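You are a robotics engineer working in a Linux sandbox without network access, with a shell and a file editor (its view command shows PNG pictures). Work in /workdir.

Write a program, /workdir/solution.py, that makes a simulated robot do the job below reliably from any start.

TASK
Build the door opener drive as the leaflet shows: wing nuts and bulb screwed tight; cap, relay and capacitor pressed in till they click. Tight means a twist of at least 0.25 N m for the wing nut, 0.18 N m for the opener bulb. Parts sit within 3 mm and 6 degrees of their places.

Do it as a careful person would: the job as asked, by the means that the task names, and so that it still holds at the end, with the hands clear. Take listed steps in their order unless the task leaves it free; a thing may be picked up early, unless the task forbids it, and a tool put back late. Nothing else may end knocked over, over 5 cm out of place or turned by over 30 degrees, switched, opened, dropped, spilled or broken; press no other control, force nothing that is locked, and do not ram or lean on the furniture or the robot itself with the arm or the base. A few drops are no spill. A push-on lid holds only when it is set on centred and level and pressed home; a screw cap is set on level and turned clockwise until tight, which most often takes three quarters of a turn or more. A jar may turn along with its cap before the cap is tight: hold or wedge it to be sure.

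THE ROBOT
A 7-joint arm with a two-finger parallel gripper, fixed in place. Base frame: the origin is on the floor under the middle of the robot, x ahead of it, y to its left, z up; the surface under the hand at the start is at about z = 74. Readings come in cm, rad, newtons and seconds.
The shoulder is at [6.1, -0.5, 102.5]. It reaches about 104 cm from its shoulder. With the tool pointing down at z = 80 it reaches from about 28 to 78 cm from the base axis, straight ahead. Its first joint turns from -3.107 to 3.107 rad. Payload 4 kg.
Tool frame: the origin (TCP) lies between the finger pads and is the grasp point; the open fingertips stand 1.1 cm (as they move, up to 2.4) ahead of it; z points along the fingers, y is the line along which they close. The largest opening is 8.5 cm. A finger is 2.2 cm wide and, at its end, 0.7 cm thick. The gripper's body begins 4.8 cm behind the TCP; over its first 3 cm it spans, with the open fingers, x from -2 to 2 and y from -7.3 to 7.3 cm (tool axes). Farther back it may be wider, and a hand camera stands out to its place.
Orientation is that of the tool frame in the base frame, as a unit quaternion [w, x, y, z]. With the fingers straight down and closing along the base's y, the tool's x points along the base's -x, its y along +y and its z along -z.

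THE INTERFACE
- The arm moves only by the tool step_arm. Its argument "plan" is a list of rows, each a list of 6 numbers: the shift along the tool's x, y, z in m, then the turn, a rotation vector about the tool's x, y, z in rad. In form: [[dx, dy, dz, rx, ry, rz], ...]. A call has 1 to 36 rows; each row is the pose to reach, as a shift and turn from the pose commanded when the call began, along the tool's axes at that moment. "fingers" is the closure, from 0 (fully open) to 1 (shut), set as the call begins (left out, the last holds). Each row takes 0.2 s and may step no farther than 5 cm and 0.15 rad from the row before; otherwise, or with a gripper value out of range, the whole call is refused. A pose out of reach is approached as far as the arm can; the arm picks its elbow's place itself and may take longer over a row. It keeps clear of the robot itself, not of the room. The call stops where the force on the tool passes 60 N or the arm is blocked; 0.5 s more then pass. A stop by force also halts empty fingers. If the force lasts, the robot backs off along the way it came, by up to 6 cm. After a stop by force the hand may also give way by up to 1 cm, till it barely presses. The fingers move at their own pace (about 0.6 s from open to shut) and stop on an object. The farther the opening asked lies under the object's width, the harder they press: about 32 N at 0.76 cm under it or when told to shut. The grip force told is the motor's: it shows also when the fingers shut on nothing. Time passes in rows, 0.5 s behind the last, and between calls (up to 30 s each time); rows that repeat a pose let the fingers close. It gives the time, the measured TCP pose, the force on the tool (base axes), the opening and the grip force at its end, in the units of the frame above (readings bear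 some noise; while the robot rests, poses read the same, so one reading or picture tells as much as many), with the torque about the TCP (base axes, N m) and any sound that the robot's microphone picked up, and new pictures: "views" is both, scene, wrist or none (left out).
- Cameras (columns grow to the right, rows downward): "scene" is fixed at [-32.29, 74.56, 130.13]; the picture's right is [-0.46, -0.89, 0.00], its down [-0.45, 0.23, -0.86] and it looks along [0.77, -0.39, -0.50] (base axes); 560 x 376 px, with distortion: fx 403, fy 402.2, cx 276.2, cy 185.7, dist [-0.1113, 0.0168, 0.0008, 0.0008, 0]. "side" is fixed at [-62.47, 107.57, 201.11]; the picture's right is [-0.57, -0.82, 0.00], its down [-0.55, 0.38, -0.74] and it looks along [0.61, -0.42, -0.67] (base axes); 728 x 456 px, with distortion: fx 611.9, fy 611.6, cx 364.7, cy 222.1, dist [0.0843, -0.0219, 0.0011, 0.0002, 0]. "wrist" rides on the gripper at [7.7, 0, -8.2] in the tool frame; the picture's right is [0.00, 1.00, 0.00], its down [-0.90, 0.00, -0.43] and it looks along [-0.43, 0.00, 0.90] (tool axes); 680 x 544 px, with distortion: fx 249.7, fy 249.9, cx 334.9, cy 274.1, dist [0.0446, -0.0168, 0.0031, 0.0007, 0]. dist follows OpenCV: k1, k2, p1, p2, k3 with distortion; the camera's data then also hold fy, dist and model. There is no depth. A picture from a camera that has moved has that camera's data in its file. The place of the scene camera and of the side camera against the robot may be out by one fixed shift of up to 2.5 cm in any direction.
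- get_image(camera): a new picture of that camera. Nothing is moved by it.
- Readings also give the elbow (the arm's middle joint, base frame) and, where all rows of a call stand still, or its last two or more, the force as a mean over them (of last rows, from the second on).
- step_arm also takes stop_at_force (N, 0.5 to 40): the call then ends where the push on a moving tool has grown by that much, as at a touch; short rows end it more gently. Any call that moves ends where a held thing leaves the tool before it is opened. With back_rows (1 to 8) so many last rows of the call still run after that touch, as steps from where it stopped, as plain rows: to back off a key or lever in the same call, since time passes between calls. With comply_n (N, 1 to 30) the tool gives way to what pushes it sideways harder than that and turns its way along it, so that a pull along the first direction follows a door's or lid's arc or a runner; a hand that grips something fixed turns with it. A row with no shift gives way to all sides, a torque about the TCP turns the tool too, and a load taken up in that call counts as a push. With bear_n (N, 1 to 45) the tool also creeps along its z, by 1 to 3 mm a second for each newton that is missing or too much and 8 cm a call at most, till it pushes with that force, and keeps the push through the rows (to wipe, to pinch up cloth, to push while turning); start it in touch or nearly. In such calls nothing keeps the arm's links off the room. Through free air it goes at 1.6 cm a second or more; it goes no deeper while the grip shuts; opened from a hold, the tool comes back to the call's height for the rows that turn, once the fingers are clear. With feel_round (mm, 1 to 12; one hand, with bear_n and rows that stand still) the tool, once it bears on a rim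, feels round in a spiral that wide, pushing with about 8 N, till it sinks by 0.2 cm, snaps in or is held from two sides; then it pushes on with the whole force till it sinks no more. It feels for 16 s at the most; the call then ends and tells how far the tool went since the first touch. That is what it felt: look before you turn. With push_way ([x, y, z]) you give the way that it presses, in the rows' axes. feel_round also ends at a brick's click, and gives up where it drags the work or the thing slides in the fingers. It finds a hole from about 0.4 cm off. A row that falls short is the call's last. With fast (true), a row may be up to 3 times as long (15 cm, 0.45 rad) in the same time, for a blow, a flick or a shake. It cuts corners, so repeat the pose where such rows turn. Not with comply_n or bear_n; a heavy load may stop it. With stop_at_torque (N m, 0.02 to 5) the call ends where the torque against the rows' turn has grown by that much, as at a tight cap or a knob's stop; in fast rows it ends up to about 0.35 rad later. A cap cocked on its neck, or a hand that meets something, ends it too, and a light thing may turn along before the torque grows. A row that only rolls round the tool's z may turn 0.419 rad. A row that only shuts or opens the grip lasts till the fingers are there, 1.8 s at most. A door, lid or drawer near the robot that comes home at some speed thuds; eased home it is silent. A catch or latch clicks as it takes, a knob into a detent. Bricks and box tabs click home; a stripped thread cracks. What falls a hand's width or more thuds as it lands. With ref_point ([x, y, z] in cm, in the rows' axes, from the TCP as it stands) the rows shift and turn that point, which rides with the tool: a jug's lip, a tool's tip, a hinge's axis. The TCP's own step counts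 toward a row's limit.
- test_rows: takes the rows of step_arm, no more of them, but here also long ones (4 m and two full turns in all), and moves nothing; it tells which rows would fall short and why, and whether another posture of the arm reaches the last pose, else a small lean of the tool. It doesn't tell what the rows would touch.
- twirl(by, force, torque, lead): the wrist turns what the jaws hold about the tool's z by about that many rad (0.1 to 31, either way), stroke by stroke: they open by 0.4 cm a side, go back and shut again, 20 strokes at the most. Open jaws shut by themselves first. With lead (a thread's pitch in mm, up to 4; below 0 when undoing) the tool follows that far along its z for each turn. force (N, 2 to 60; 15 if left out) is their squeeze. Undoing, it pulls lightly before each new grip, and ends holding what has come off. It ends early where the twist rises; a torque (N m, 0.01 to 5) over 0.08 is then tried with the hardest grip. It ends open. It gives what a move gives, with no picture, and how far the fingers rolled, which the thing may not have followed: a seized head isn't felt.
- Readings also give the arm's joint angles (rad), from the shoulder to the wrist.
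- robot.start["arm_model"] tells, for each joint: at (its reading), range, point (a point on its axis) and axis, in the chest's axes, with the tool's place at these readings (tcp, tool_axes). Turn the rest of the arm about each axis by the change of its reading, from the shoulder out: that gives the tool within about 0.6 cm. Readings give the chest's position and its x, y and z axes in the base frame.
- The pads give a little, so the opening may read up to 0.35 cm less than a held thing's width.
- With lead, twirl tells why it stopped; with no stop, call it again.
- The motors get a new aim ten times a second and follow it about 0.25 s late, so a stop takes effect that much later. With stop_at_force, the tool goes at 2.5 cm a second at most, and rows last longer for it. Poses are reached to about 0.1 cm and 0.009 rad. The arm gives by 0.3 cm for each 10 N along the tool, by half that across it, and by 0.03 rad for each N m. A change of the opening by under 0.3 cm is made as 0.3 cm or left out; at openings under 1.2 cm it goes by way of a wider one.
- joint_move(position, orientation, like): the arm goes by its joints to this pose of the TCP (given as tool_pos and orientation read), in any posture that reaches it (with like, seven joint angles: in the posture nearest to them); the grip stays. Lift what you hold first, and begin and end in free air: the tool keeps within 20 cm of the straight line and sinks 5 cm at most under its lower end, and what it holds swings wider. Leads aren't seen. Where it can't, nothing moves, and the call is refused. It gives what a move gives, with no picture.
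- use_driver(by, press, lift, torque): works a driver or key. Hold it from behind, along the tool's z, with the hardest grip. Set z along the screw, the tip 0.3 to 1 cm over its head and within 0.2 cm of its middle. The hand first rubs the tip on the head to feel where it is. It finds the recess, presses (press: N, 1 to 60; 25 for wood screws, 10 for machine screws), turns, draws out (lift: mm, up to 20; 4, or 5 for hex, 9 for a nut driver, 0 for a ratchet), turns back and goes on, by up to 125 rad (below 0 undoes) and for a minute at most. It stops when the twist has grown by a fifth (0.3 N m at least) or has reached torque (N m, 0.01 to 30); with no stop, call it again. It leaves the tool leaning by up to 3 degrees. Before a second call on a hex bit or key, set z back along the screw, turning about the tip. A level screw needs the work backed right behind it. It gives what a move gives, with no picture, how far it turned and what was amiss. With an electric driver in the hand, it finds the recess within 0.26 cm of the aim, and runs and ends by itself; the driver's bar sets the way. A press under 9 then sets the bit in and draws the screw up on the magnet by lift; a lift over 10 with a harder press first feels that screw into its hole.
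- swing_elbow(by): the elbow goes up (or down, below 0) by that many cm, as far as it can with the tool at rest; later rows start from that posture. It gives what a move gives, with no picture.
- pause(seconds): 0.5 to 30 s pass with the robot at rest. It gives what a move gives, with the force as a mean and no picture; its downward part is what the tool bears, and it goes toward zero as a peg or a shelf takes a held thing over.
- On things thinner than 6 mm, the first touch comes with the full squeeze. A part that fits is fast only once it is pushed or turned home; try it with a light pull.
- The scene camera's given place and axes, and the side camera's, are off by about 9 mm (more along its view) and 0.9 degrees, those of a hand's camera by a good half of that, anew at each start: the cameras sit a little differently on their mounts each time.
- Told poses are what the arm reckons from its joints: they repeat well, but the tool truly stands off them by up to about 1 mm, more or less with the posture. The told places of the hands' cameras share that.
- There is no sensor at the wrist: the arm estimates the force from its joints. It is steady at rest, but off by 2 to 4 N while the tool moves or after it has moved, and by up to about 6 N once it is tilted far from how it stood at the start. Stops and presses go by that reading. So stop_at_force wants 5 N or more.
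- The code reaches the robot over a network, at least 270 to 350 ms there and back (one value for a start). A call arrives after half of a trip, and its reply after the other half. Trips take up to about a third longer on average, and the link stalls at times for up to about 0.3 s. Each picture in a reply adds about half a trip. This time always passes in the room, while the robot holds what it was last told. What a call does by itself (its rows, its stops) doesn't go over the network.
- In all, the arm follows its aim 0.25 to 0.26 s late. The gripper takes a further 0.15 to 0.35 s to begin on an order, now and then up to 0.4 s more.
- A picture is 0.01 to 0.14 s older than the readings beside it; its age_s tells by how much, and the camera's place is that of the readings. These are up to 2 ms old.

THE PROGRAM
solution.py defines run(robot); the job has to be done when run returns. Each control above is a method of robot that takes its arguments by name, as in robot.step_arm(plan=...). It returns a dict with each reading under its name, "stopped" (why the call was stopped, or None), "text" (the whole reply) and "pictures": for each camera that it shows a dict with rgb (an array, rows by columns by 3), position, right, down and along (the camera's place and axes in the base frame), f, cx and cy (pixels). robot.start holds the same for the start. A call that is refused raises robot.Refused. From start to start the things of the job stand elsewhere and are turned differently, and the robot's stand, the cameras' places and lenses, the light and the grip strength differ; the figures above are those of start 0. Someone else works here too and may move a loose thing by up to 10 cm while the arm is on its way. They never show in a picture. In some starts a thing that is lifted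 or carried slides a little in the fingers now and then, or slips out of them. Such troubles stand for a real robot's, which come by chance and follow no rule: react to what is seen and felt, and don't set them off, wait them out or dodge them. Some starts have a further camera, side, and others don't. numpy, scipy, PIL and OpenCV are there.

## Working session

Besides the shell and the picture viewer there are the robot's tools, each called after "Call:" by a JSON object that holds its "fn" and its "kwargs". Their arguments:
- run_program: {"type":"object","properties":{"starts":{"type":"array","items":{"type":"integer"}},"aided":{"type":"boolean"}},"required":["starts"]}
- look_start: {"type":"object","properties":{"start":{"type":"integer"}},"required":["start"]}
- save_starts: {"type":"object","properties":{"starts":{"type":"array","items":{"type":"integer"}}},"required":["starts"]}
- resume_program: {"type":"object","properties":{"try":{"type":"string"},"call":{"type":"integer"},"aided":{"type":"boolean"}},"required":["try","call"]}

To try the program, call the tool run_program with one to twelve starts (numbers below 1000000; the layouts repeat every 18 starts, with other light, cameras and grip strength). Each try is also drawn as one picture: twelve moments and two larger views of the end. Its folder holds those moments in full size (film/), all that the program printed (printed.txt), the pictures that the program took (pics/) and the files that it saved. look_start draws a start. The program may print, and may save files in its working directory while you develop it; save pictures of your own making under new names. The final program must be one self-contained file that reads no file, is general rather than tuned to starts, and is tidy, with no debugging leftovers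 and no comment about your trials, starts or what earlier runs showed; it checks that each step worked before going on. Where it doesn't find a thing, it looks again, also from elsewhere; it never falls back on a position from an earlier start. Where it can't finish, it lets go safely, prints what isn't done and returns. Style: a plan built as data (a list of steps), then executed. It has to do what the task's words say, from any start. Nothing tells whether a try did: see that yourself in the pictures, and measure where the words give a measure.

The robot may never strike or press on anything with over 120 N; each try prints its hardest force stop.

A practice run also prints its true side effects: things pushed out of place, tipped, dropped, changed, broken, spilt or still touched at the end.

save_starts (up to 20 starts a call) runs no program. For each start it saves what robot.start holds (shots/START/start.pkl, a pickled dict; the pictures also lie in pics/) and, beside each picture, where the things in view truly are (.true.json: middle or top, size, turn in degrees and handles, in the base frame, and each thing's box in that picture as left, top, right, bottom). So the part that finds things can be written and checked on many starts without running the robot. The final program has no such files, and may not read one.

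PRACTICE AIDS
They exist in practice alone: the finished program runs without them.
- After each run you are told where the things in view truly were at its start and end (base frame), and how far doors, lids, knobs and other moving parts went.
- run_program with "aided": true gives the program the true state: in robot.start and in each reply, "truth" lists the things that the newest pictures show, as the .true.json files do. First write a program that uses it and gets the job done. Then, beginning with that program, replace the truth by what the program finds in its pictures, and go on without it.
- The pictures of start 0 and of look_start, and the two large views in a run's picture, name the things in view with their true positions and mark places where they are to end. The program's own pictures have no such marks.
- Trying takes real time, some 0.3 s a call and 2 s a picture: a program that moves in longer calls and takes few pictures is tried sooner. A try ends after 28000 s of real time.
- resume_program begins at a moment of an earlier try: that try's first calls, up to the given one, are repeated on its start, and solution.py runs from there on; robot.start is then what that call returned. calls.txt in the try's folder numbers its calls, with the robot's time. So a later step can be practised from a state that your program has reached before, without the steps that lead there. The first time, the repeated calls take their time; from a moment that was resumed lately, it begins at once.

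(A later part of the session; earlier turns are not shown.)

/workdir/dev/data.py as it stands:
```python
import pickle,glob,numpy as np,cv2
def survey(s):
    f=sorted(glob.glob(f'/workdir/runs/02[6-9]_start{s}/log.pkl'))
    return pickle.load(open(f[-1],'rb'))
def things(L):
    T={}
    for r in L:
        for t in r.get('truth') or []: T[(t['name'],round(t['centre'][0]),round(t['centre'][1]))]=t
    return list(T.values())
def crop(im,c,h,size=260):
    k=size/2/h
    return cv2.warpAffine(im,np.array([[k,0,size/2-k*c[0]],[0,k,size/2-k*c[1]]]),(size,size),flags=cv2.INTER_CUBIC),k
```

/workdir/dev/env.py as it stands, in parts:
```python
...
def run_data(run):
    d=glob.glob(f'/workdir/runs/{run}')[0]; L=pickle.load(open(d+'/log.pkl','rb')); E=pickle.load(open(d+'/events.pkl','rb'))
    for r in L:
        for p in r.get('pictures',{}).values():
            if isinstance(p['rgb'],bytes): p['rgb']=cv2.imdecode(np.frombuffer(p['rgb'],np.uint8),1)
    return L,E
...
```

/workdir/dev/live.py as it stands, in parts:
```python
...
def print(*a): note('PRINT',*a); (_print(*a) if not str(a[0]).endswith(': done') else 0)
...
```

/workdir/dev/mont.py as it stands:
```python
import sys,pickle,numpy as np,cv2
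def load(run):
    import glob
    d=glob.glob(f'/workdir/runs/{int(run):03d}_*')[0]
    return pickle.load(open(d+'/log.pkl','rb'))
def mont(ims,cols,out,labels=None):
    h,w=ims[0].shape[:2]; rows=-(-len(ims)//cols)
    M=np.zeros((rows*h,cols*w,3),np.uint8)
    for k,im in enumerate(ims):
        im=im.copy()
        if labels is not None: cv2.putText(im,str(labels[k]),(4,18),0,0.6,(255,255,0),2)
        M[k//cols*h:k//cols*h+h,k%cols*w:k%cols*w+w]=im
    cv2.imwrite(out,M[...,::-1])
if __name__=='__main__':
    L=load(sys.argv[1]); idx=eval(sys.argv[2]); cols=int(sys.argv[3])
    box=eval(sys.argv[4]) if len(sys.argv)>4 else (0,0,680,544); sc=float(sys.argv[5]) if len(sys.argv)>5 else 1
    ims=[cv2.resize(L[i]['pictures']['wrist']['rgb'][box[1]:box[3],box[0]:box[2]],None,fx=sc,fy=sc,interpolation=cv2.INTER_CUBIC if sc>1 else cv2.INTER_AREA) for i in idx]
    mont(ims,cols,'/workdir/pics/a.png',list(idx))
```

```bash
cd /workdir; cat src/l_builder.py; cat dev/env.py dev/sub.py dev/brief.sh; cat /tmp/v.py /tmp/p.py
```

```text
# ---------------------------------------------------------------------------------------- building

TOUCH = 8  # N; a rise in force that tells of contact
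STUCK = 0.4  # how far short of its seat a part has to stop to count as stuck
ATTEMPTS = 8


class Builder:
    """Carries out the steps of the plan."""

    def __init__(self, robot):
        self.arm = Arm(robot)
        self.bench = Bench(self.arm)
        self.grip = None  # by which the load is held
        self.last_seen = None  # where the part in work was last known to be

    # Getting a part into the fingers.

    def seat(self, step, obstacles):
        return Site(step.kind, self.bench.seat(step), obstacles,
                    step.lean + 40 * obstacles.leeway, step.entry - step.set_down + 2.5, step.screwed)

    def plan(self, part, step, fussy, near=None):
        """The next carry for a part; the hand may brush against other things where there is no other way."""
        for leeway in (0.0, 0.25, 0.5):
            obstacles = self.bench.obstacles(part, leeway)
            carry = plan_transfer(part, self.seat(step, obstacles), self.bench.table, obstacles, fussy, near)
            if carry:
                return carry
        raise Setback(f"there is no way to grasp the {part.kind}")

    def close_on(self, stance, grip):
        """Goes to a thing from the waiting pose and grips it."""
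        arm = self.arm
        if arm.line(stance.tool, 0.5, stop_at_force=TOUCH + 2) and distance(arm.tool, stance.tool) > 0.35:
            raise Setback("the fingers met something on their way")
        arm.jaws(0)
        note("width", arm.opening, grip.width, distance(arm.tool, stance.tool))
        if abs(arm.opening - grip.width) > 0.35:
            raise Setback(f"the fingers closed to {arm.opening:.2f} cm instead of {grip.width:.2f} cm")
        self.grip = grip

    def take(self, part, step, fussy):
        """Picks a part up; returns the carry that the grasp was chosen for."""
        arm, bench = self.arm, self.bench
        carry = self.plan(part, step, fussy)
        for _ in range(3):
            arm.jaws(carry.pick.opening)
            bench.travel(hover_over(carry.pick.tool), carry.pick.joints)
            self.last_seen = part.middle
            part = bench.sight(part)
            carry = self.plan(part, step, fussy, arm.joints)
            if abs(carry.pick.joints - arm.joints).max() < 0.7 and distance(hover_over(carry.pick.tool), arm.tool) < 3:
                break
        note("carry", carry)
        arm.jaws(carry.pick.opening)
        bench.travel(hover_over(carry.pick.tool), carry.pick.joints)
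        self.close_on(carry.pick, carry.grip)
        bench.loose.remove(part)
        bench.load = Thing(part.kind, inv(arm.tool) @ carry.pick.place)
        arm.line(within_reach(shift(z=6) @ arm.tool, 72), 1.2)
        self.check_hold()
        return carry

    def check_hold(self):
        self.last_seen = self.bench.held()[0].middle
        if self.arm.opening < max(self.grip.width - 0.6, 0.2):
            raise Setback(f"the {self.bench.load.kind} has slipped out of the fingers")

    def let_go(self, opening, way_out):
        """Opens the fingers and draws the hand away; returns the thing as it was left."""
        thing, self.bench.load = self.bench.held()[0], None
        self.arm.jaws(opening)
        self.arm.line(way_out, 1.2)
        return thing

    def put_down(self, stance):
        """Sets the load down on the table; returns it."""
        self.bench.travel(within_reach(shift(z=4) @ stance.tool, 72), stance.joints)
        self.check_hold()
        self.arm.line(stance.tool, 0.25, stop_at_force=TOUCH)
        thing = self.let_go(stance.opening, hover_over(self.arm.tool))
        self.bench.loose.append(Thing(thing.kind, shift(z=-LET_FALL) @ stance.place))
        return self.bench.loose[-1]

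    def fetch(self, step):
        """Gets the step's part into the fingers the way that it is fitted, if need be by way of the table."""
        parts = [thing for thing in self.bench.loose if thing.kind == step.kind]
        part = min(parts, key=lambda thing: norm(thing.middle - SHOULDER), default=None)
        part = part or self.bench.find_again(step.kind, self.last_seen)
        for carries in range(5):
            carry = self.take(part, step, fussy=not carries)
            if carry.to_seat:
                return
            part = self.put_down(carry.put)
        raise Setback(f"the {step.kind} cannot be brought into the right grasp")

    # Setting it in.

    def aim(self, step):
        """Brings the load over its seat and measures both; returns the hand's stance at the seat."""
        bench = self.bench
        for _ in range(3):
            stances = (self.seat(step, bench.obstacles(leeway=leeway)).stance(self.grip, inv(bench.load.place))
                       for leeway in (0.05, 0.25, 0.5))
            stance = next(filter(None, stances), None)
            if not stance:
                raise Setback(f"the {step.kind} cannot be set in as it is held")
            above = shift(z=step.entry - step.set_down + 1.8) @ stance.tool
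            bench.travel(above, stance.joints)
            self.check_hold()
            view = bench.look()
            bench.sight_load(view, self.grip)
            bench.sight_chassis(view)
            place = spun_like(bench.seat(step), stance.place, step.folds)
            stance = replace(stance, place=place, tool=place @ inv(bench.load.place))
            if norm((stance.tool - above)[:2, 3]) < 0.5:
                break
        return stance

    def lower(self, tool, height, force=TOUCH):
        """Goes down under a pose till it meets something or is just past a height; returns how far short it is."""
        self.arm.line(shift(z=height - 0.3 - tool[2, 3]) @ tool, 0.2, stop_at_force=force)
        note("lowered", self.arm.tool[2, 3] - height, self.arm.stopped, self.arm.reading["contact_force"], self.arm.clicks)
        return self.arm.tool[2, 3] - height

    def set_in(self, step):
        """Lowers the load into its seat, feeling for the way where it gets stuck."""
        arm = self.arm
        stance = self.aim(step)
        depth, height = step.entry - step.set_down, stance.tool[2, 3]
        above = shift(z=depth + 0.6) @ stance.tool
        arm.line(above, 0.7)
        short = self.lower(above, height)
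        for twist in (0, 0.2, -0.2, 0.45) if step.kind in KEYED else (0, 0):
            if short > STUCK and twist:
                axis = stance.place @ about_z(twist) @ inv(stance.place)
                anew = shift(z=short - depth) @ axis @ above
                arm.line(anew, 0.4)
                short = self.lower(anew, height)
            if short > STUCK:
                arm.rows([arm.tool] * 4, bear_n=10, feel_round=4)
                note("felt", arm.tool[2, 3] - height, (arm.tool - above)[:2, 3], arm.stopped)
                short = self.lower(arm.tool, height)
        if short > STUCK:
            arm.line(shift(z=1.2) @ above, 0.7)
            raise Setback(f"the {step.kind} does not go into its seat")
        return stance

    def leave(self, step, opening):
        """Lets go of a part in its seat and rises to look at it."""
        thing = self.let_go(opening, shift(z=HOVER) @ self.arm.tool)
        self.bench.fitted[step] = Thing(step.kind, spun_like(shift(*step.spot, step.home), inv(self.bench.chassis.place) @ thing.place))

    # Fastening it.

    def stand_over(self, step, grip, grasp):
        """Brings the upright hand over a part in its seat; returns the stance at it."""
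        bench = self.bench
        place = bench.chassis.place @ bench.fitted[step].place
        site = Site(step.kind, place, bench.obstacles(step, 0.1), 3, HOVER, grip.sides == 24, self.arm.joints)
        stance = site.stance(grip, grasp)
        if not stance:
            raise Setback(f"there is no room for the hand at the {step.name}")
        self.arm.jaws(stance.opening if grip.width else 0)
        bench.travel(shift(z=4) @ stance.tool, stance.joints)
        return stance

    def press(self, step):
        """Pushes a part in with the shut fingertips till it clicks."""
        top = SHAPES[step.kind].box[0, 1, 2]
        stance = self.stand_over(step, Grip(0, top, 0), shift(z=top + fingertip(0)) @ about_y(pi))
        self.arm.line(shift(z=1.5) @ stance.tool, 1)
        self.lower(stance.tool, stance.tool[2, 3] - 1.0, 32)
        self.arm.line(shift(z=HOVER) @ stance.tool, 1.2)
        self.arm.jaws(3)

    def regrip(self, step):
        """Grips a part in its seat from straight above."""
        grip = KINDS[step.kind].grips[0]
        stance = self.stand_over(step, grip, shift(z=grip.height - grip.depth + fingertip(grip.width)) @ about_y(pi))
        self.close_on(stance, grip)
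        self.bench.load = Thing(step.kind, inv(self.arm.tool) @ stance.place)

    def twist(self):
        """The torque that the hand feels against turning clockwise."""
        return self.arm.reading["torque"][2]

    def screw(self, step):
        """Turns the part in the fingers clockwise, half a turn at a time, till it is tight."""
        arm, thread = self.arm, step.fastening
        for _ in range(thread.most_strokes):
            if arm.joints[6] < -1.5:
                arm.jaws(thread.opening)
                arm.roll(-pi)
                arm.jaws(0)
                self.check_hold()
            angle, idle = min(pi, arm.joints[6] + 2.85), self.twist()
            stopped = arm.roll(angle, thread.pitch * angle / 2 / pi, stop_at_torque=0.75 * thread.torque)
            note("stroke", angle, idle, self.twist(), arm.stopped, arm.opening, arm.reading["contact_force"], arm.tool[2, 3])
            for _ in range(12 * stopped):
                arm.roll(0.035)
                note("snug", self.twist() - idle, arm.opening)
                if self.twist() - idle > thread.torque:
                    return
        raise Setback(f"the {step.name} does not get tight")

    def fasten(self, step, stance):
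        arm, clicks = self.arm, self.clicks_before
        if step.screwed:
            if tilt_of(arm.tool) < pi - 0.1:
                self.leave(step, stance.opening)
                self.bench.fitted[step] = self.bench.fitted[step].carried(shift(z=step.set_down - step.home))
                self.bench.sight_fitted(step)
                self.regrip(step)
            self.screw(step)
            self.leave(step, step.fastening.opening)
            return
        if step.fastening and arm.clicks == clicks:
            self.lower(arm.tool, arm.tool[2, 3] - 0.8, step.fastening.held)
        self.leave(step, stance.opening)
        if step.fastening and arm.clicks == clicks:
            self.press(step)
            if arm.clicks == clicks:
                raise Setback(f"the {step.name} has not clicked")

    def recover(self):
        """Frees the hand after a setback; a part that is still in the fingers stays there."""
        arm, bench = self.arm, self.bench
        arm.rows([arm.tool] * 3)
        if bench.load:
            with suppress(Setback):
                return self.check_hold()
        bench.load = None
        arm.jaws(max(arm.opening + 1.2, 3))
        if bench.obstacles().slack(arm.tool, arm.opening) < 2:
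            arm.line(hover_over(arm.tool), 1.2)

    def carry_out(self, step):
        """Does one step of the plan and checks it, trying again after a setback."""
        for attempt in range(ATTEMPTS):
            try:
                if not self.bench.load:
                    self.fetch(step)
                self.clicks_before = self.arm.clicks
                self.fasten(step, self.set_in(step))
                self.bench.sight_fitted(step)
                return
            except Setback as setback:
                print(f"{step.name}: {setback}")
                note("setback", attempt)
                self.recover()
        raise Setback(f"the {step.name} could not be fitted")


def run(robot):
    builder, steps_left = Builder(robot), list(PLAN)
    try:
        builder.bench.survey()
        while steps_left:
            note("step", steps_left[0].name)
            builder.carry_out(steps_left[0])
            print(f"{steps_left.pop(0).name}: done")
    except Setback as setback:
        print(f"Stopped, since {setback}. Not done: {', '.join(step.name for step in steps_left)}.")
import sys,glob,time,pickle
sys.path.insert(0,'/workdir/dev')
from data import *
from mont import mont,load
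note=lambda *a:0
for f in sorted(glob.glob('/workdir/src/*.py')): exec(compile(open(f).read(),f,'exec'))
np.set_printoptions(precision=3,suppress=True,linewidth=170)
def tool_of(r):
    w,x,y,z=r['orientation']; return pose(r['tool_pos'],Rotation.from_quat([x,y,z,w]).as_rotvec())
def mkview(r,mount=np.eye(4)):
    v=View(r['pictures']['wrist'],mount,Thing(hand_outline(round(min(r['width'],8.5),1)),tool_of(r))); v.rgb=r['pictures']['wrist']['rgb']; v.reading=r
    return v
def draw(v,things,size=300,margin=1.3,blockers=(),focus=None,dots=True):
    things=things if isinstance(things,(list,tuple)) else [things]
    f=things[0]; uv=v.project(moved(f.place,f.shape.vertices) if focus is None else focus); c=(uv.max(0)+uv.min(0))/2; h=(uv.max(0)-uv.min(0)).max()/2*margin+3
    im,k=crop(np.clip(v.image,0,255).astype(np.uint8) if not hasattr(v,'rgb') else v.rgb,c,h,size)
    im=np.clip(255*(im/255.)**0.75,0,255).astype(np.uint8)
    for t in things if dots else []:
        for q in (v.project(v.outline(t,blockers)[0])-c)*k+size/2: cv2.circle(im,tuple(np.round(q*16).astype(int).tolist()),20,(0,255,0) if t.kind!='board' else (255,0,255),-1,cv2.LINE_AA,4)
    return im
def show(ims,cols,labels=None): mont(ims,cols,'/workdir/pics/a.png',labels)
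STARTS=[s for s in range(18) if glob.glob(f'/workdir/runs/02[6-9]_start{s}/log.pkl')]
def true_chassis(s):
    T=things(survey(s)); c=[t for t in T if 'chassis' in t['name']]
    if c: return pose((*c[0]['centre'][:2],74),(0,0,radians(c[0]['yaw'])))
SIFT=pickle.load(open('/workdir/dev/sift.pkl','rb'))
def ref_mount(s): return pose(SIFT[s][:3],SIFT[s][3:6])
def ortho(V,T,x,y,z,res=0.02,weight=None):
    X,Y=np.meshgrid(np.arange(x[0],x[1],res),np.arange(y[1],y[0],-res)); P=moved(T,np.dstack([X,Y,0*X+z]))
    return [View.sample(v.rgb.astype(np.float32),v.project(P)) for v in V]
def grid(im,x,y,res=0.02,step=1):
    im=np.clip(im,0,255).astype(np.uint8).copy()
    for a in np.arange(np.ceil(x[0]/step)*step,x[1],step):
        u=int(round((a-x[0])/res)); im[::4,min(u,im.shape[1]-1)]=(0,255,0); cv2.putText(im,f'{a:g}',(u+2,im.shape[0]-4),0,0.4,(0,255,255),1)
    for a in np.arange(np.ceil(y[0]/step)*step,y[1],step):
        u=int(round((y[1]-a)/res)); im[min(u,im.shape[0]-1),::4]=(0,255,0); cv2.putText(im,f'{a:g}',(2,u-2),0,0.4,(0,255,255),1)
    return im
def fit_params(kind,build,p0,cases,spread=(1,1,0.02,0.002,0.002,0.2),reaches=(3,2.5,2,1.5,1.5),prior=0.3,blockers=None):
    """cases: list of [thing, views]; p0: dict. fits shape params and each case's pose"""
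    names=list(p0); p=np.array([p0[n] for n in names],float); pi0=p.copy(); spread=np.array(spread,float)
    mk=lambda p:build(type('P',(),dict(zip(names,p))))
    for reach in reaches:
        S=SHAPES[kind]=mk(p); J=[]
        for i in range(len(p)):
            for h in (1e-5,-1e-5):
                q=p.copy(); q[i]+=h; e=mk(q).edges[0]
                if e.shape==S.edges[0].shape and abs(e-S.edges[0]).max()<1e-2: break
            J.append((e-S.edges[0])/h)
        J=np.array(J); H=np.eye(len(p))/prior**2; g=-(p-pi0)/prior**2; res=[]
        for case in cases:
            bl=case[2] if len(case)>2 else ()
            case[0]=refine(case[0],case[1],spread,reaches=(reach,),blockers=bl); t=case[0]; A=[];B=[];O=[];W=[]
            for v in case[1]:
                pts,pulls,o,w=edge_equations(v,t,bl,reach)
                if not len(pts): continue
                A.append(np.einsum('pnk,nk->np',J[:,v.drawn],pulls@t.place[:3,:3])); B.append(twist_columns(shift(*t.middle),pts,pulls)*spread); O.append(o); W.append(w/(1+(o/(reach/2))**2)/0.36)
            A,B,O,W=map(np.concatenate,(A,B,O,W)); res.append(np.average(abs(O),weights=W))
            Hb=np.linalg.inv(B.T*W@B+np.eye(6)); AB=A.T*W@B
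            H+=A.T*W@A-AB@Hb@AB.T; g+=A.T*W@O-AB@Hb@(B.T*W@O)
        p=p+np.linalg.solve(H,g)
    SHAPES[kind]=mk(p); print(kind,'res',np.mean(res).round(3),', '.join(f'{n}={x:.2f}' for n,x in zip(names,p)))
    return dict(zip(names,p))
CAL=pickle.load(open('/workdir/dev/cal.pkl','rb'))
def setup(s):
    L=survey(s); return L,Thing('chassis',CAL[s][0]),[mkview(r,CAL[s][1]) for r in L[1:]]
KIND={'flanged bearing':'bearing','drive shaft':'shaft','nylon gear':'gear','shaft spacer':'spacer','bearing bridge':'bridge','chain sprocket':'sprocket','control board':'board','wing nut':'nut','shaft cap':'cap','motor capacitor':'capacitor','motor relay':'relay','opener bulb':'bulb'}
def upright_cases(kind,starts,n=3,extra=True):
    out=[]
    for s in starts:
        L,ch,V=setup(s)
        if s==5 and extra: V=V+[mkview(r,CAL[5][1]) for r in load(4)[17:]]
        for t in things(L):
            if KIND.get(t['name'])==kind:
                th=Thing(kind,pose((*t['centre'][:2],ch.place[2,3]+{'shaft':0.5,'bridge':0.9}.get(kind,0)),(0,0,radians(t['yaw']))))
                W=[v for v in V if v.sees(moved(th.place,th.shape.vertices[::5])).all()]; W.sort(key=lambda v:norm(v.eye-th.middle))
                out.append([th,W[:n]])
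    return out
def tint(V,ch):
    P=moved(ch.place,[(x,y,0) for x in np.arange(-48,48,2.) for y in np.arange(-20,22,2.) if abs(x)>19 or abs(y)>12])
    for v in V:
        Q=P[v.sees(P)]; v.colours-=np.median(v.sample(v.colours,v.project(Q)[None])[0],axis=0)
def run_data(run):
    d=glob.glob(f'/workdir/runs/{run}')[0]; L=pickle.load(open(d+'/log.pkl','rb')); E=pickle.load(open(d+'/events.pkl','rb'))
    for r in L:
        for p in r.get('pictures',{}).values():
            if isinstance(p['rgb'],bytes): p['rgb']=cv2.imdecode(np.frombuffer(p['rgb'],np.uint8),1)
    return L,E
def bench_at(L,e):
    B=Bench.__new__(Bench); th=lambda t:t and Thing(*t); B.arm=Arm.__new__(Arm); B.arm.clicks=0; B.arm.note(L[e['pic']])
    B.mount=e['mount']; B.table=th(e['table']); B.chassis=th(e['chassis']); B.loose=[th(t) for t in e['loose']]; B.fitted={PLAN[k]:th(v) for k,v in e['fitted'].items()}; B.load=th(e['load'])
    v=mkview(L[e['pic']],B.mount); B.balance(v); return B,v,[Thing(*t) for t in e['things']]
def sub(p,*pairs):
    import glob
    p=glob.glob('/workdir/src/'+p+'*')[0]; s=open(p).read()
    for a,b in zip(pairs[::2],pairs[1::2]):
        assert a in s,(p,a); s=s.replace(a,b)
    open(p,'w').write(s)
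def between_(p,a,b,new):
    import glob
    p=glob.glob('/workdir/src/'+p+'*')[0]; s=open(p).read(); i=s.index(a); j=s.index(b,i) if b else len(s)
    open(p,'w').write(s[:i]+new+s[j:])
#!/bin/bash
# compact view of a run's log
grep -v -e " snug" -e " stroke" -e " sighted" -e ": done" -e " find " /workdir/runs/$1/log.txt | sed 's/\[ */[/g; s/  */ /g; s/^ //' | cut -c1-${2:-170}
exec(open('/workdir/dev/env.py').read())
ims=[];lab=[]; size=int(sys.argv[1]); margin=float(sys.argv[2]); cols=int(sys.argv[3])
for arg in sys.argv[4:]:
    run,pics=arg.split(':'); L,E=run_data(run)
    for p in map(int,pics.split(',')):
        es=[e for e in E if e['pic']==p and e['things'] and e['tag'] in('sight','load','fitted','find')]
        if not es: ims.append(cv2.resize(L[p]['pictures']['wrist']['rgb'][:,68:612],(size,size),interpolation=cv2.INTER_AREA)); lab.append(p); continue
        B,v,T=bench_at(L,es[-1]); ims.append(draw(v,T[0],size,margin)); lab.append(p)
show(ims,cols,lab)
exec(open('/workdir/dev/env.py').read())
F=pickle.load(open('/workdir/dev/found.pkl','rb'))
for s in eval(sys.argv[1]):
    T=[Thing(*f) for f in F[s]]; tb=T.pop(); ch=T[0]; line=[]
    for st in PLAN:
        th=[t for t in T if t.kind==st.kind and not hasattr(t,'done')][0]; T.remove(th)
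        if th.kind=='cap': th.place=shift(*th.middle[:2],ch.place[2,3])
        sc=isinstance(st.fastening,Screw); z=st.set_down
        txt=''; t0=time.time(); r=norm((th.middle-SHOULDER)[:2])
        for k in range(4):
            for lw in (0,0.25,0.5):
                ob=Obstacles(tb,T,lw)
                seat=Site(st.kind,ch.place@shift(*st.spot,z),ob,st.lean,st.entry-z+2.5,sc)
                try: tr,direct=plan_transfer(th,seat,tb,ob,k==0); break
                except Setback: txt+='!'
            else: txt+=' FAIL'; break
            ln=lambda t:round(np.degrees(np.arccos(np.clip(-t.tool[2,2],-1,1))))
            txt+=f'[{ln(tr.pick)}>{ln(tr.put)} c{tr.cost:.1f}]'
            th=Thing(th.kind,shift(z=-LET_FALL)@tr.put.place)
            if direct: break
        th=Thing(th.kind,ch.place@shift(*st.spot,st.home)); th.done=1; T.append(th)
        if txt.count('[')!=1 or '!' in txt or tr.cost>1.5: line.append(f'{st.kind}({r:.0f}){txt}{time.time()-t0:.0f}s')
    print(s,' '.join(line),flush=True)
```

```bash
cd /workdir; cat > /tmp/q.py <<'E'
exec(open('/workdir/dev/env.py').read())
import glob
for d in sorted(glob.glob('/workdir/runs/02[6-9]*/log.pkl')):
    try: L=pickle.load(open(d,'rb'))
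    except Exception as e: print(d,e); continue
    out=[]
    for i,r in enumerate(L):
        for k,p in r.get('pictures',{}).items():
            im=cv2.imdecode(np.frombuffer(p['rgb'],np.uint8),1) if isinstance(p['rgb'],bytes) else p['rgb']
            if im.mean()<40 or im.std()<12: out.append((i,k,round(im.mean(),1),round(im.std(),1)))
    if out: print(d,out)
L,E=run_data('029_start1')
for i in (43,44,45): print(i,L[i]['tool_pos'],L[i]['orientation'],L[i]['pictures']['wrist']['position'],L[i]['text'][:600])
E
python3 /tmp/q.py; dev/brief.sh 029_start1 | sed -n '/step board/,/step bulb/p'; nproc; free -g
```

```text
43 [68.49, 20.07, 95.65] [0.063, 0.998, 0.002, 0.029] [ 75.64  21.12 104.15] clock: 730.0
tool_pos: [68.49, 20.07, 95.65]
orientation: [0.063, 0.998, 0.002, 0.029]
contact_force: [0.6, -0.6, 1.2]
mean force: [0.69, -0.61, 1.19]
torque: [0.02, -0.1, 0.05]
width: 3.01
finger_force: 0.0
joint angles: [0.37, 0.935, -0.01, 0.672, 0.145, 1.527, -0.379]
elbow: [37.78, 11.71, 127.49]
joints allow a turn about the tool's z of: [2.967, -3.665]
chest position: [0.02, -0.01, 102.48]
chest axes: [[1.0, 0.0, 0.0], [0.0, 1.0, 0.0], [0.0, 0.0, 1.0]]
44 [70.96, 20.68, 96.46] [-0.08, 0.706, -0.703, 0.035] [ 69.65  12.49 103.98] clock: 737.4
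tool_pos: [70.96, 20.68, 96.46]
orientation: [-0.08, 0.706, -0.703, 0.035]
contact_force: [1.2, 2.5, 2.6]
mean force: [1.18, 2.51, 2.59]
torque: [-0.48, 0.15, 0.0]
width: 3.01
finger_force: 0.1
joint angles: [0.316, 0.846, 0.04, 0.833, -0.047, 1.288, -1.848]
elbow: [36.1, 9.29, 130.32]
joints allow a turn about the tool's z of: [1.396, -5.236]
chest position: [0.02, -0.01, 102.48]
chest axes: [[1.0, 0.0, 0.0], [0.0, 1.0, 0.0], [0.0, 0.0, 1.0]]
45 [48.07, -19.85, 105.2] [0.02, 0.923, -0.383, 0.044] [ 52.87 -24.68 114.  ] clock: 745.1
tool_pos: [48.07, -19.85, 105.2]
orientation: [0.02, 0.923, -0.383, 0.044]
contact_force: [0.0, 0.7, 1.0]
mean force: [0.01, 0.71, 0.97]
torque: [-0.06, -0.06, 0.02]
width: 3.01
finger_force: 0.1
joint angles: [-0.417, 0.314, 0.002, 1.464, 0.04, 1.274, -0.379]
elbow: [17.71, -5.78, 142.51]
joints allow a turn about the tool's z of: [3.665, -4.363]
chest position: [0.02, -0.01, 102.48]
chest axes: [[1.0, 0.0, 0.0], [0.0, 1.0, 0.0], [0.0, 0.0, 1.0]]
285 686 step board
289 695 sight board 0.87 <[33.7 -55.22 74.98] tilt94.9 yaw-59 err[-0.1 -0.02 -0.12] t95 y-59.0> pic42
289 695 carry w6.97 5>8 c1.2 open8.5/8.5 seat=False
293 704 width 7.01 6.97 0.04
295 707 >> stopped in row 1: the held thing left the tool; the commanded pose is now the measured one
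297 717 PRINT board: the board has slipped out of the fingers
297 717 setback 0
324 776 sight board 0.88 <[32.63 -54.05 74.91] tilt100.9 yaw-72 err[-0.07 -0.05 -0.09] t101 y-72.0> pic50
324 776 carry w6.05 3>5 c1.3 open8.1/8.1 seat=False
328 785 width 6.00 6.05 0.08
339 828 sight board 0.88 <[74.55 17.42 74.73] tilt95.2 yaw-135 err[-0.05 -0.08 -0.07] t95 y-135.0> pic51
339 828 carry w6.05 88>7 c8.3 open8.1/8.1 seat=True
343 836 width 6.00 6.05 0.11
347 851 load 0.81 <[59.87 -31.34 83.29] tilt0.6 yaw-135 err[-0.13 -0.04 -0.01] t0 y-135.0> pic52 [0.03 0.01 0.07] [0.3 -0.1 0.2]
347 851 chassis 0.74 [0.03 -0.02] 0.02
349 858 lowered -0.02 None [-1.2 0.5 5.7] 1
352 862 chassis 0.75 [0.01 0.01] -0.03
352 862 fitted board 0.69 <[59.75 -31.56 77.91] tilt0.8 yaw-135 err[-0.15 -0.06 0.01] t1 y-135.0> pic53 [-0.01 0.03 0.01]
352 862 step bulb
2
               total        used        free      shared  buff/cache   available
Mem:               3           0           3           0           0           3
Swap:              0           0           0
```

```bash
cd /workdir; dev/brief.sh 029_start2 200 | sed -n '/step bulb/,$p' | head -30; echo; dev/brief.sh 029_start1 200 | sed -n '/step bulb/,$p' | head -40; echo; dev/brief.sh 029_start0 200 | sed -n '/step bulb/,/step capac/p'; dev/brief.sh 028_start5 200 | sed -n '/step bulb/,/step relay/p'
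```

```text
343 803 step bulb
348 813 sight bulb 0.77 <[11.27 -35.86 75.88] tilt80.0 yaw116 err[0.17 -0.26 -0.02] t80 y149.0> pic46
348 813 carry w4.5 42>38 c4.8 open6.5/6.5 seat=True
352 821 width 4.48 4.50 0.06
357 835 load 0.60 <[42.94 -38.56 83.36] tilt0.2 yaw-105 err[0.34 -0.16 0.06] t9 y-118.0> pic47 [-0.09 0.02 -0.11] [0. -0.2 -0.1]
357 835 chassis 0.75 [-0.02 0.03] -0.03
359 839 lowered 0.99 STOP [1.6 -1.3 1.7] 1
360 848 felt -1.47 [1.75 3.44] None
361 850 lowered -0.53 None [2.4 -1.6 -0.2] 1
364 854 chassis 0.71 [-0. 0.] -0.01
364 854 fitted bulb 0.14 <[43.03 -38.45 80.57] tilt0.5 yaw-103 err[-3.57 -1.25 3.97] t89 y-9.0> pic48 [0. -0.01 1.13]
368 862 width 0.00 4.50 0.03
368 862 PRINT bulb: the fingers closed to 0.00 cm instead of 4.50 cm
368 862 setback 0
376 876 PRINT bulb: there is no way to grasp the bulb
376 876 setback 1
378 909 PRINT bulb: there is no way to grasp the bulb
378 909 setback 2
380 942 PRINT bulb: there is no way to grasp the bulb
380 942 setback 3
382 974 PRINT bulb: there is no way to grasp the bulb
382 974 setback 4
384 1007 PRINT bulb: there is no way to grasp the bulb
384 1007 setback 5
386 1040 PRINT bulb: there is no way to grasp the bulb
386 1040 setback 6
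388 1072 PRINT bulb: there is no way to grasp the bulb
388 1072 setback 7
390 1105 PRINT Stopped, since the bulb could not be fitted. Not done: bulb, capacitor, relay.

352 862 step bulb
356 875 sight bulb 0.86 <[35. -41.24 75.87] tilt80.0 yaw165 err[-0.1 0.06 -0.03] t80 y-155.0> pic54
356 875 carry w4.5 42>37 c4.9 open6.5/6.5 seat=True
360 884 width 4.51 4.50 0.08
362 887 REFUSED joint_move it found no way there; nothing moved
362 887 REFUSED joint_move it found no way there; nothing moved
363 891 REFUSED joint_move it found no way there; nothing moved
368 904 load 0.43 <[49.93 -38.44 83.38] tilt1.2 yaw-150 err[-0.17 0.06 0.08] t4 y20.0> pic55 [-0.07 0.04 -0.06] [0.1 1.1 0.1]
368 904 chassis 0.64 [0.01 0.05] -0.09
370 908 lowered 0.61 STOP [0.7 2.5 4.9] 1
371 911 >> stopped in row 4: it sank and bears again, or is held from two sides; the commanded pose is now the measured one
371 911 felt 0.15 [-0.38 0.11] stopped in row 4: it sank and bears again, or is held from two sides; the commanded pose is now the measured one
372 913 lowered 0.04 None [4.1 -1. 8.2] 1
375 918 chassis 0.67 [-0.01 -0.05] -0.28
375 918 fitted bulb 0.73 <[49.84 -38.42 80.54] tilt0.4 yaw-149 err[-0.06 -0.02 0.04] t0 y21.0> pic56 [-0.02 -0.01 1.14]
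381 929 width 4.56 4.50 0.06
423 1009 chassis 0.70 [0.03 -0.06] 0.13
423 1009 fitted bulb 0.77 <[49.8 -38.38 79.49] tilt0.3 yaw11 err[-0.1 0.02 0.09] t0 y20.0> pic57 [0. -0.03 0.09]
423 1009 step capacitor
427 1017 sight capacitor 0.61 <[22.84 -61.3 75.63] tilt90.0 yaw-32 err[0.04 0.2 -0.07] t90 y-123.0> pic58
427 1017 carry w3.4 0>0 c0.7 open5.4/5.4 seat=False
432 1032 width 3.39 3.40 0.11
443 1062 sight capacitor 0.61 <[21.56 -50.18 75.43] tilt90.0 yaw-60 err[-0.04 -0.08 -0.27] t90 y-60.0> pic59
443 1062 carry w3.4 45>45 c5.8 open5.4/5.4 seat=True
447 1071 width 3.39 3.40 0.10
451 1086 load 0.65 <[43.03 -31.49 81.24] tilt1.9 yaw60 err[-0.07 -0.09 -0.06] t1 y-148.0> pic60 [0.28 0.08 -0.18] [0.3 2.1 0.4]
451 1086 chassis 0.58 [0.02 -0.01] -0.07
453 1092 lowered -0.04 None [-3.3 -0.8 6.1] 1
454 1093 >> heard: snap
454 1093 lowered 0.68 STOP [-0.8 -0.1 1.3] 2
457 1098 chassis 0.59 [-0.02 0. ] -0.03
457 1098 fitted capacitor 0.58 <[43.25 -31.18 77.45] tilt1.6 yaw57 err[-0.05 0.02 -0.05] t0 y-148.0> pic61 [0.07 -0.01 -0.09]
457 1098 step relay
461 1112 sight relay 0.88 <[40.02 -64.54 75.47] tilt0.0 yaw4 err[-0.08 -0.04 -0.03] t0 y94.0> pic62
461 1112 carry w2.78 8>7 c1.0 open4.8/4.8 seat=True
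465 1120 width 2.80 2.78 0.08
469 1128 load 0.64 <[59.63 -14.23 78.66] tilt0.4 yaw-45 err[0.03 -0.03 0.06] t1 y135.0> pic63 [0.05 -0.03 0.24] [-0.1 0.5 -0.6]
469 1128 chassis 0.73 [-0.05 0.03] 0.10
471 1132 lowered 0.16 STOP [0.1 1.4 2.4] 2
472 1134 >> heard: snap

342 800 step bulb
346 813 sight bulb 0.87 <[46.25 15.07 75.89] tilt80.0 yaw-148 err[-0.05 0.07 -0.01] t80 y-107.0> pic46
346 813 carry w4.5 42>37 c4.7 open6.5/6.5 seat=True
350 822 width 4.51 4.50 0.08
355 839 load 0.52 <[56.04 32.57 83.17] tilt1.0 yaw-61 err[-0.06 0.07 0.07] t0 y110.0> pic47 [0.12 0.06 0.06] [-0. 0.4 1. ]
355 839 chassis 0.60 [0.03 0.03] -0.10
357 843 lowered 0.08 STOP [0.3 -1. 2.5] 1
360 847 chassis 0.66 [-0.03 -0.02] 0.06
360 847 fitted bulb 0.71 <[56. 32.43 80.53] tilt0.4 yaw-61 err[-0.1 0.03 0.03] t0 y111.0> pic48 [-0.03 0.01 1.15]
366 858 width 4.40 4.50 0.02
391 918 chassis 0.70 [0.03 -0. ] 0.05
391 918 fitted bulb 0.78 <[56.02 32.4 79.43] tilt0.5 yaw88 err[-0.08 -0. 0.03] t0 y111.0> pic49 [0.02 -0.03 0.07]
391 918 step capacitor
323 734 step bulb
327 751 sight bulb 0.67 <[84.96 26.93 76. ] tilt80.0 yaw128 err[-0.34 0.03 0.1 ] t80 y171.0> pic45
327 751 carry w4.5 32>33 c3.6 open6.5/6.5 seat=False
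331 762 width 4.48 4.50 0.12
333 766 REFUSED joint_move it found no way there; nothing moved
344 798 sight bulb 0.82 <[21.93 49.04 75.97] tilt80.0 yaw2 err[-0.27 -0.16 0.07] t80 y43.0> pic46
344 798 carry w4.5 35>45 c5.5 open6.5/6.5 seat=True
348 807 width 4.48 4.50 0.04
353 827 load 0.48 <[59.55 28.67 83.19] tilt0.9 yaw-59 err[-0.15 0.07 0.09] t1 y-71.0> pic47 [-0.11 0.06 0.01] [0.2 -0.5 -0.2]
353 827 chassis 0.78 [-0.06 0. ] 0.13
355 831 lowered 0.14 stopped in row 10: the force on the tool changed by as much as was asked; the commanded pose now lies on the row's line, as far along as the tool got [0.6 -0.5 1. ] 1
358 836 chassis 0.80 [0.01 -0.03] 0.03
358 836 fitted bulb 0.79 <[59.44 28.82 80.34] tilt0.4 yaw-58 err[-0.16 0.02 -0.16] t0 y-71.0> pic48 [-0.02 0. 0.99]
364 846 width 4.45 4.50 0.07
394 914 chassis 0.72 [0. 0.05] -0.22
394 914 fitted bulb 0.77 <[59.46 28.79 79.41] tilt0.2 yaw141 err[-0.14 -0.01 0.01] t0 y-71.0> pic49 [0.02 -0. 0.1 ]
394 914 step capacitor
398 929 sight capacitor 0.74 <[61.99 4.23 75.73] tilt90.0 yaw-7 err[-0.11 0.13 0.03] t90 y-97.0> pic50
398 929 carry w3.4 53>38 c5.4 open5.4/5.4 seat=True
402 937 width 3.39 3.40 0.08
407 952 load 0.44 <[52.62 22.02 81.41] tilt1.5 yaw150 err[0.12 -0.18 0.21] t0 y-30.0> pic51 [0.25 -0. -0.36] [0.2 -1.2 -0.4]
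407 952 chassis 0.64 [-0.03 0.03] 0.08
409 958 lowered 0.23 stopped in row 14: the force on the tool changed by as much as was asked; the commanded pose now lies on the row's line, as far along as the tool got [4.7 -1.1 1.9] 1
410 959 >> heard: snap
410 959 lowered 0.65 stopped in row 5: the force on the tool changed by as much as was asked; the commanded pose now lies on the row's line, as far along as the tool got [4.2 -3.4 -1.3] 2
413 964 chassis 0.66 [-0. -0.06] 0.02
413 964 fitted capacitor 0.56 <[52.22 22.27 77.31] tilt1.7 yaw147 err[-0.28 0.07 -0.19] t0 y-30.0> pic52 [0.01 0.01 -0.19]
413 964 step relay
```

```bash
cd /workdir; python3 /tmp/v.py 300 1.5 4 029_start2:46,47 029_start1:54,55 029_start0:46,47 028_start5:46,47; grep "find bulb" runs/029_start2/log.txt
```

```text
  30     71 find bulb 0.83 <[ 11.18 -35.57  75.85] tilt80.0 yaw107 err[ 0.08  0.03 -0.05] t80 y149.0>
 376    876 find bulb 0.57 <[ 46.79 -73.02  76.07] tilt80.0 yaw43 err[  0.19 -35.82  -0.53] t89 y-9.0>
```

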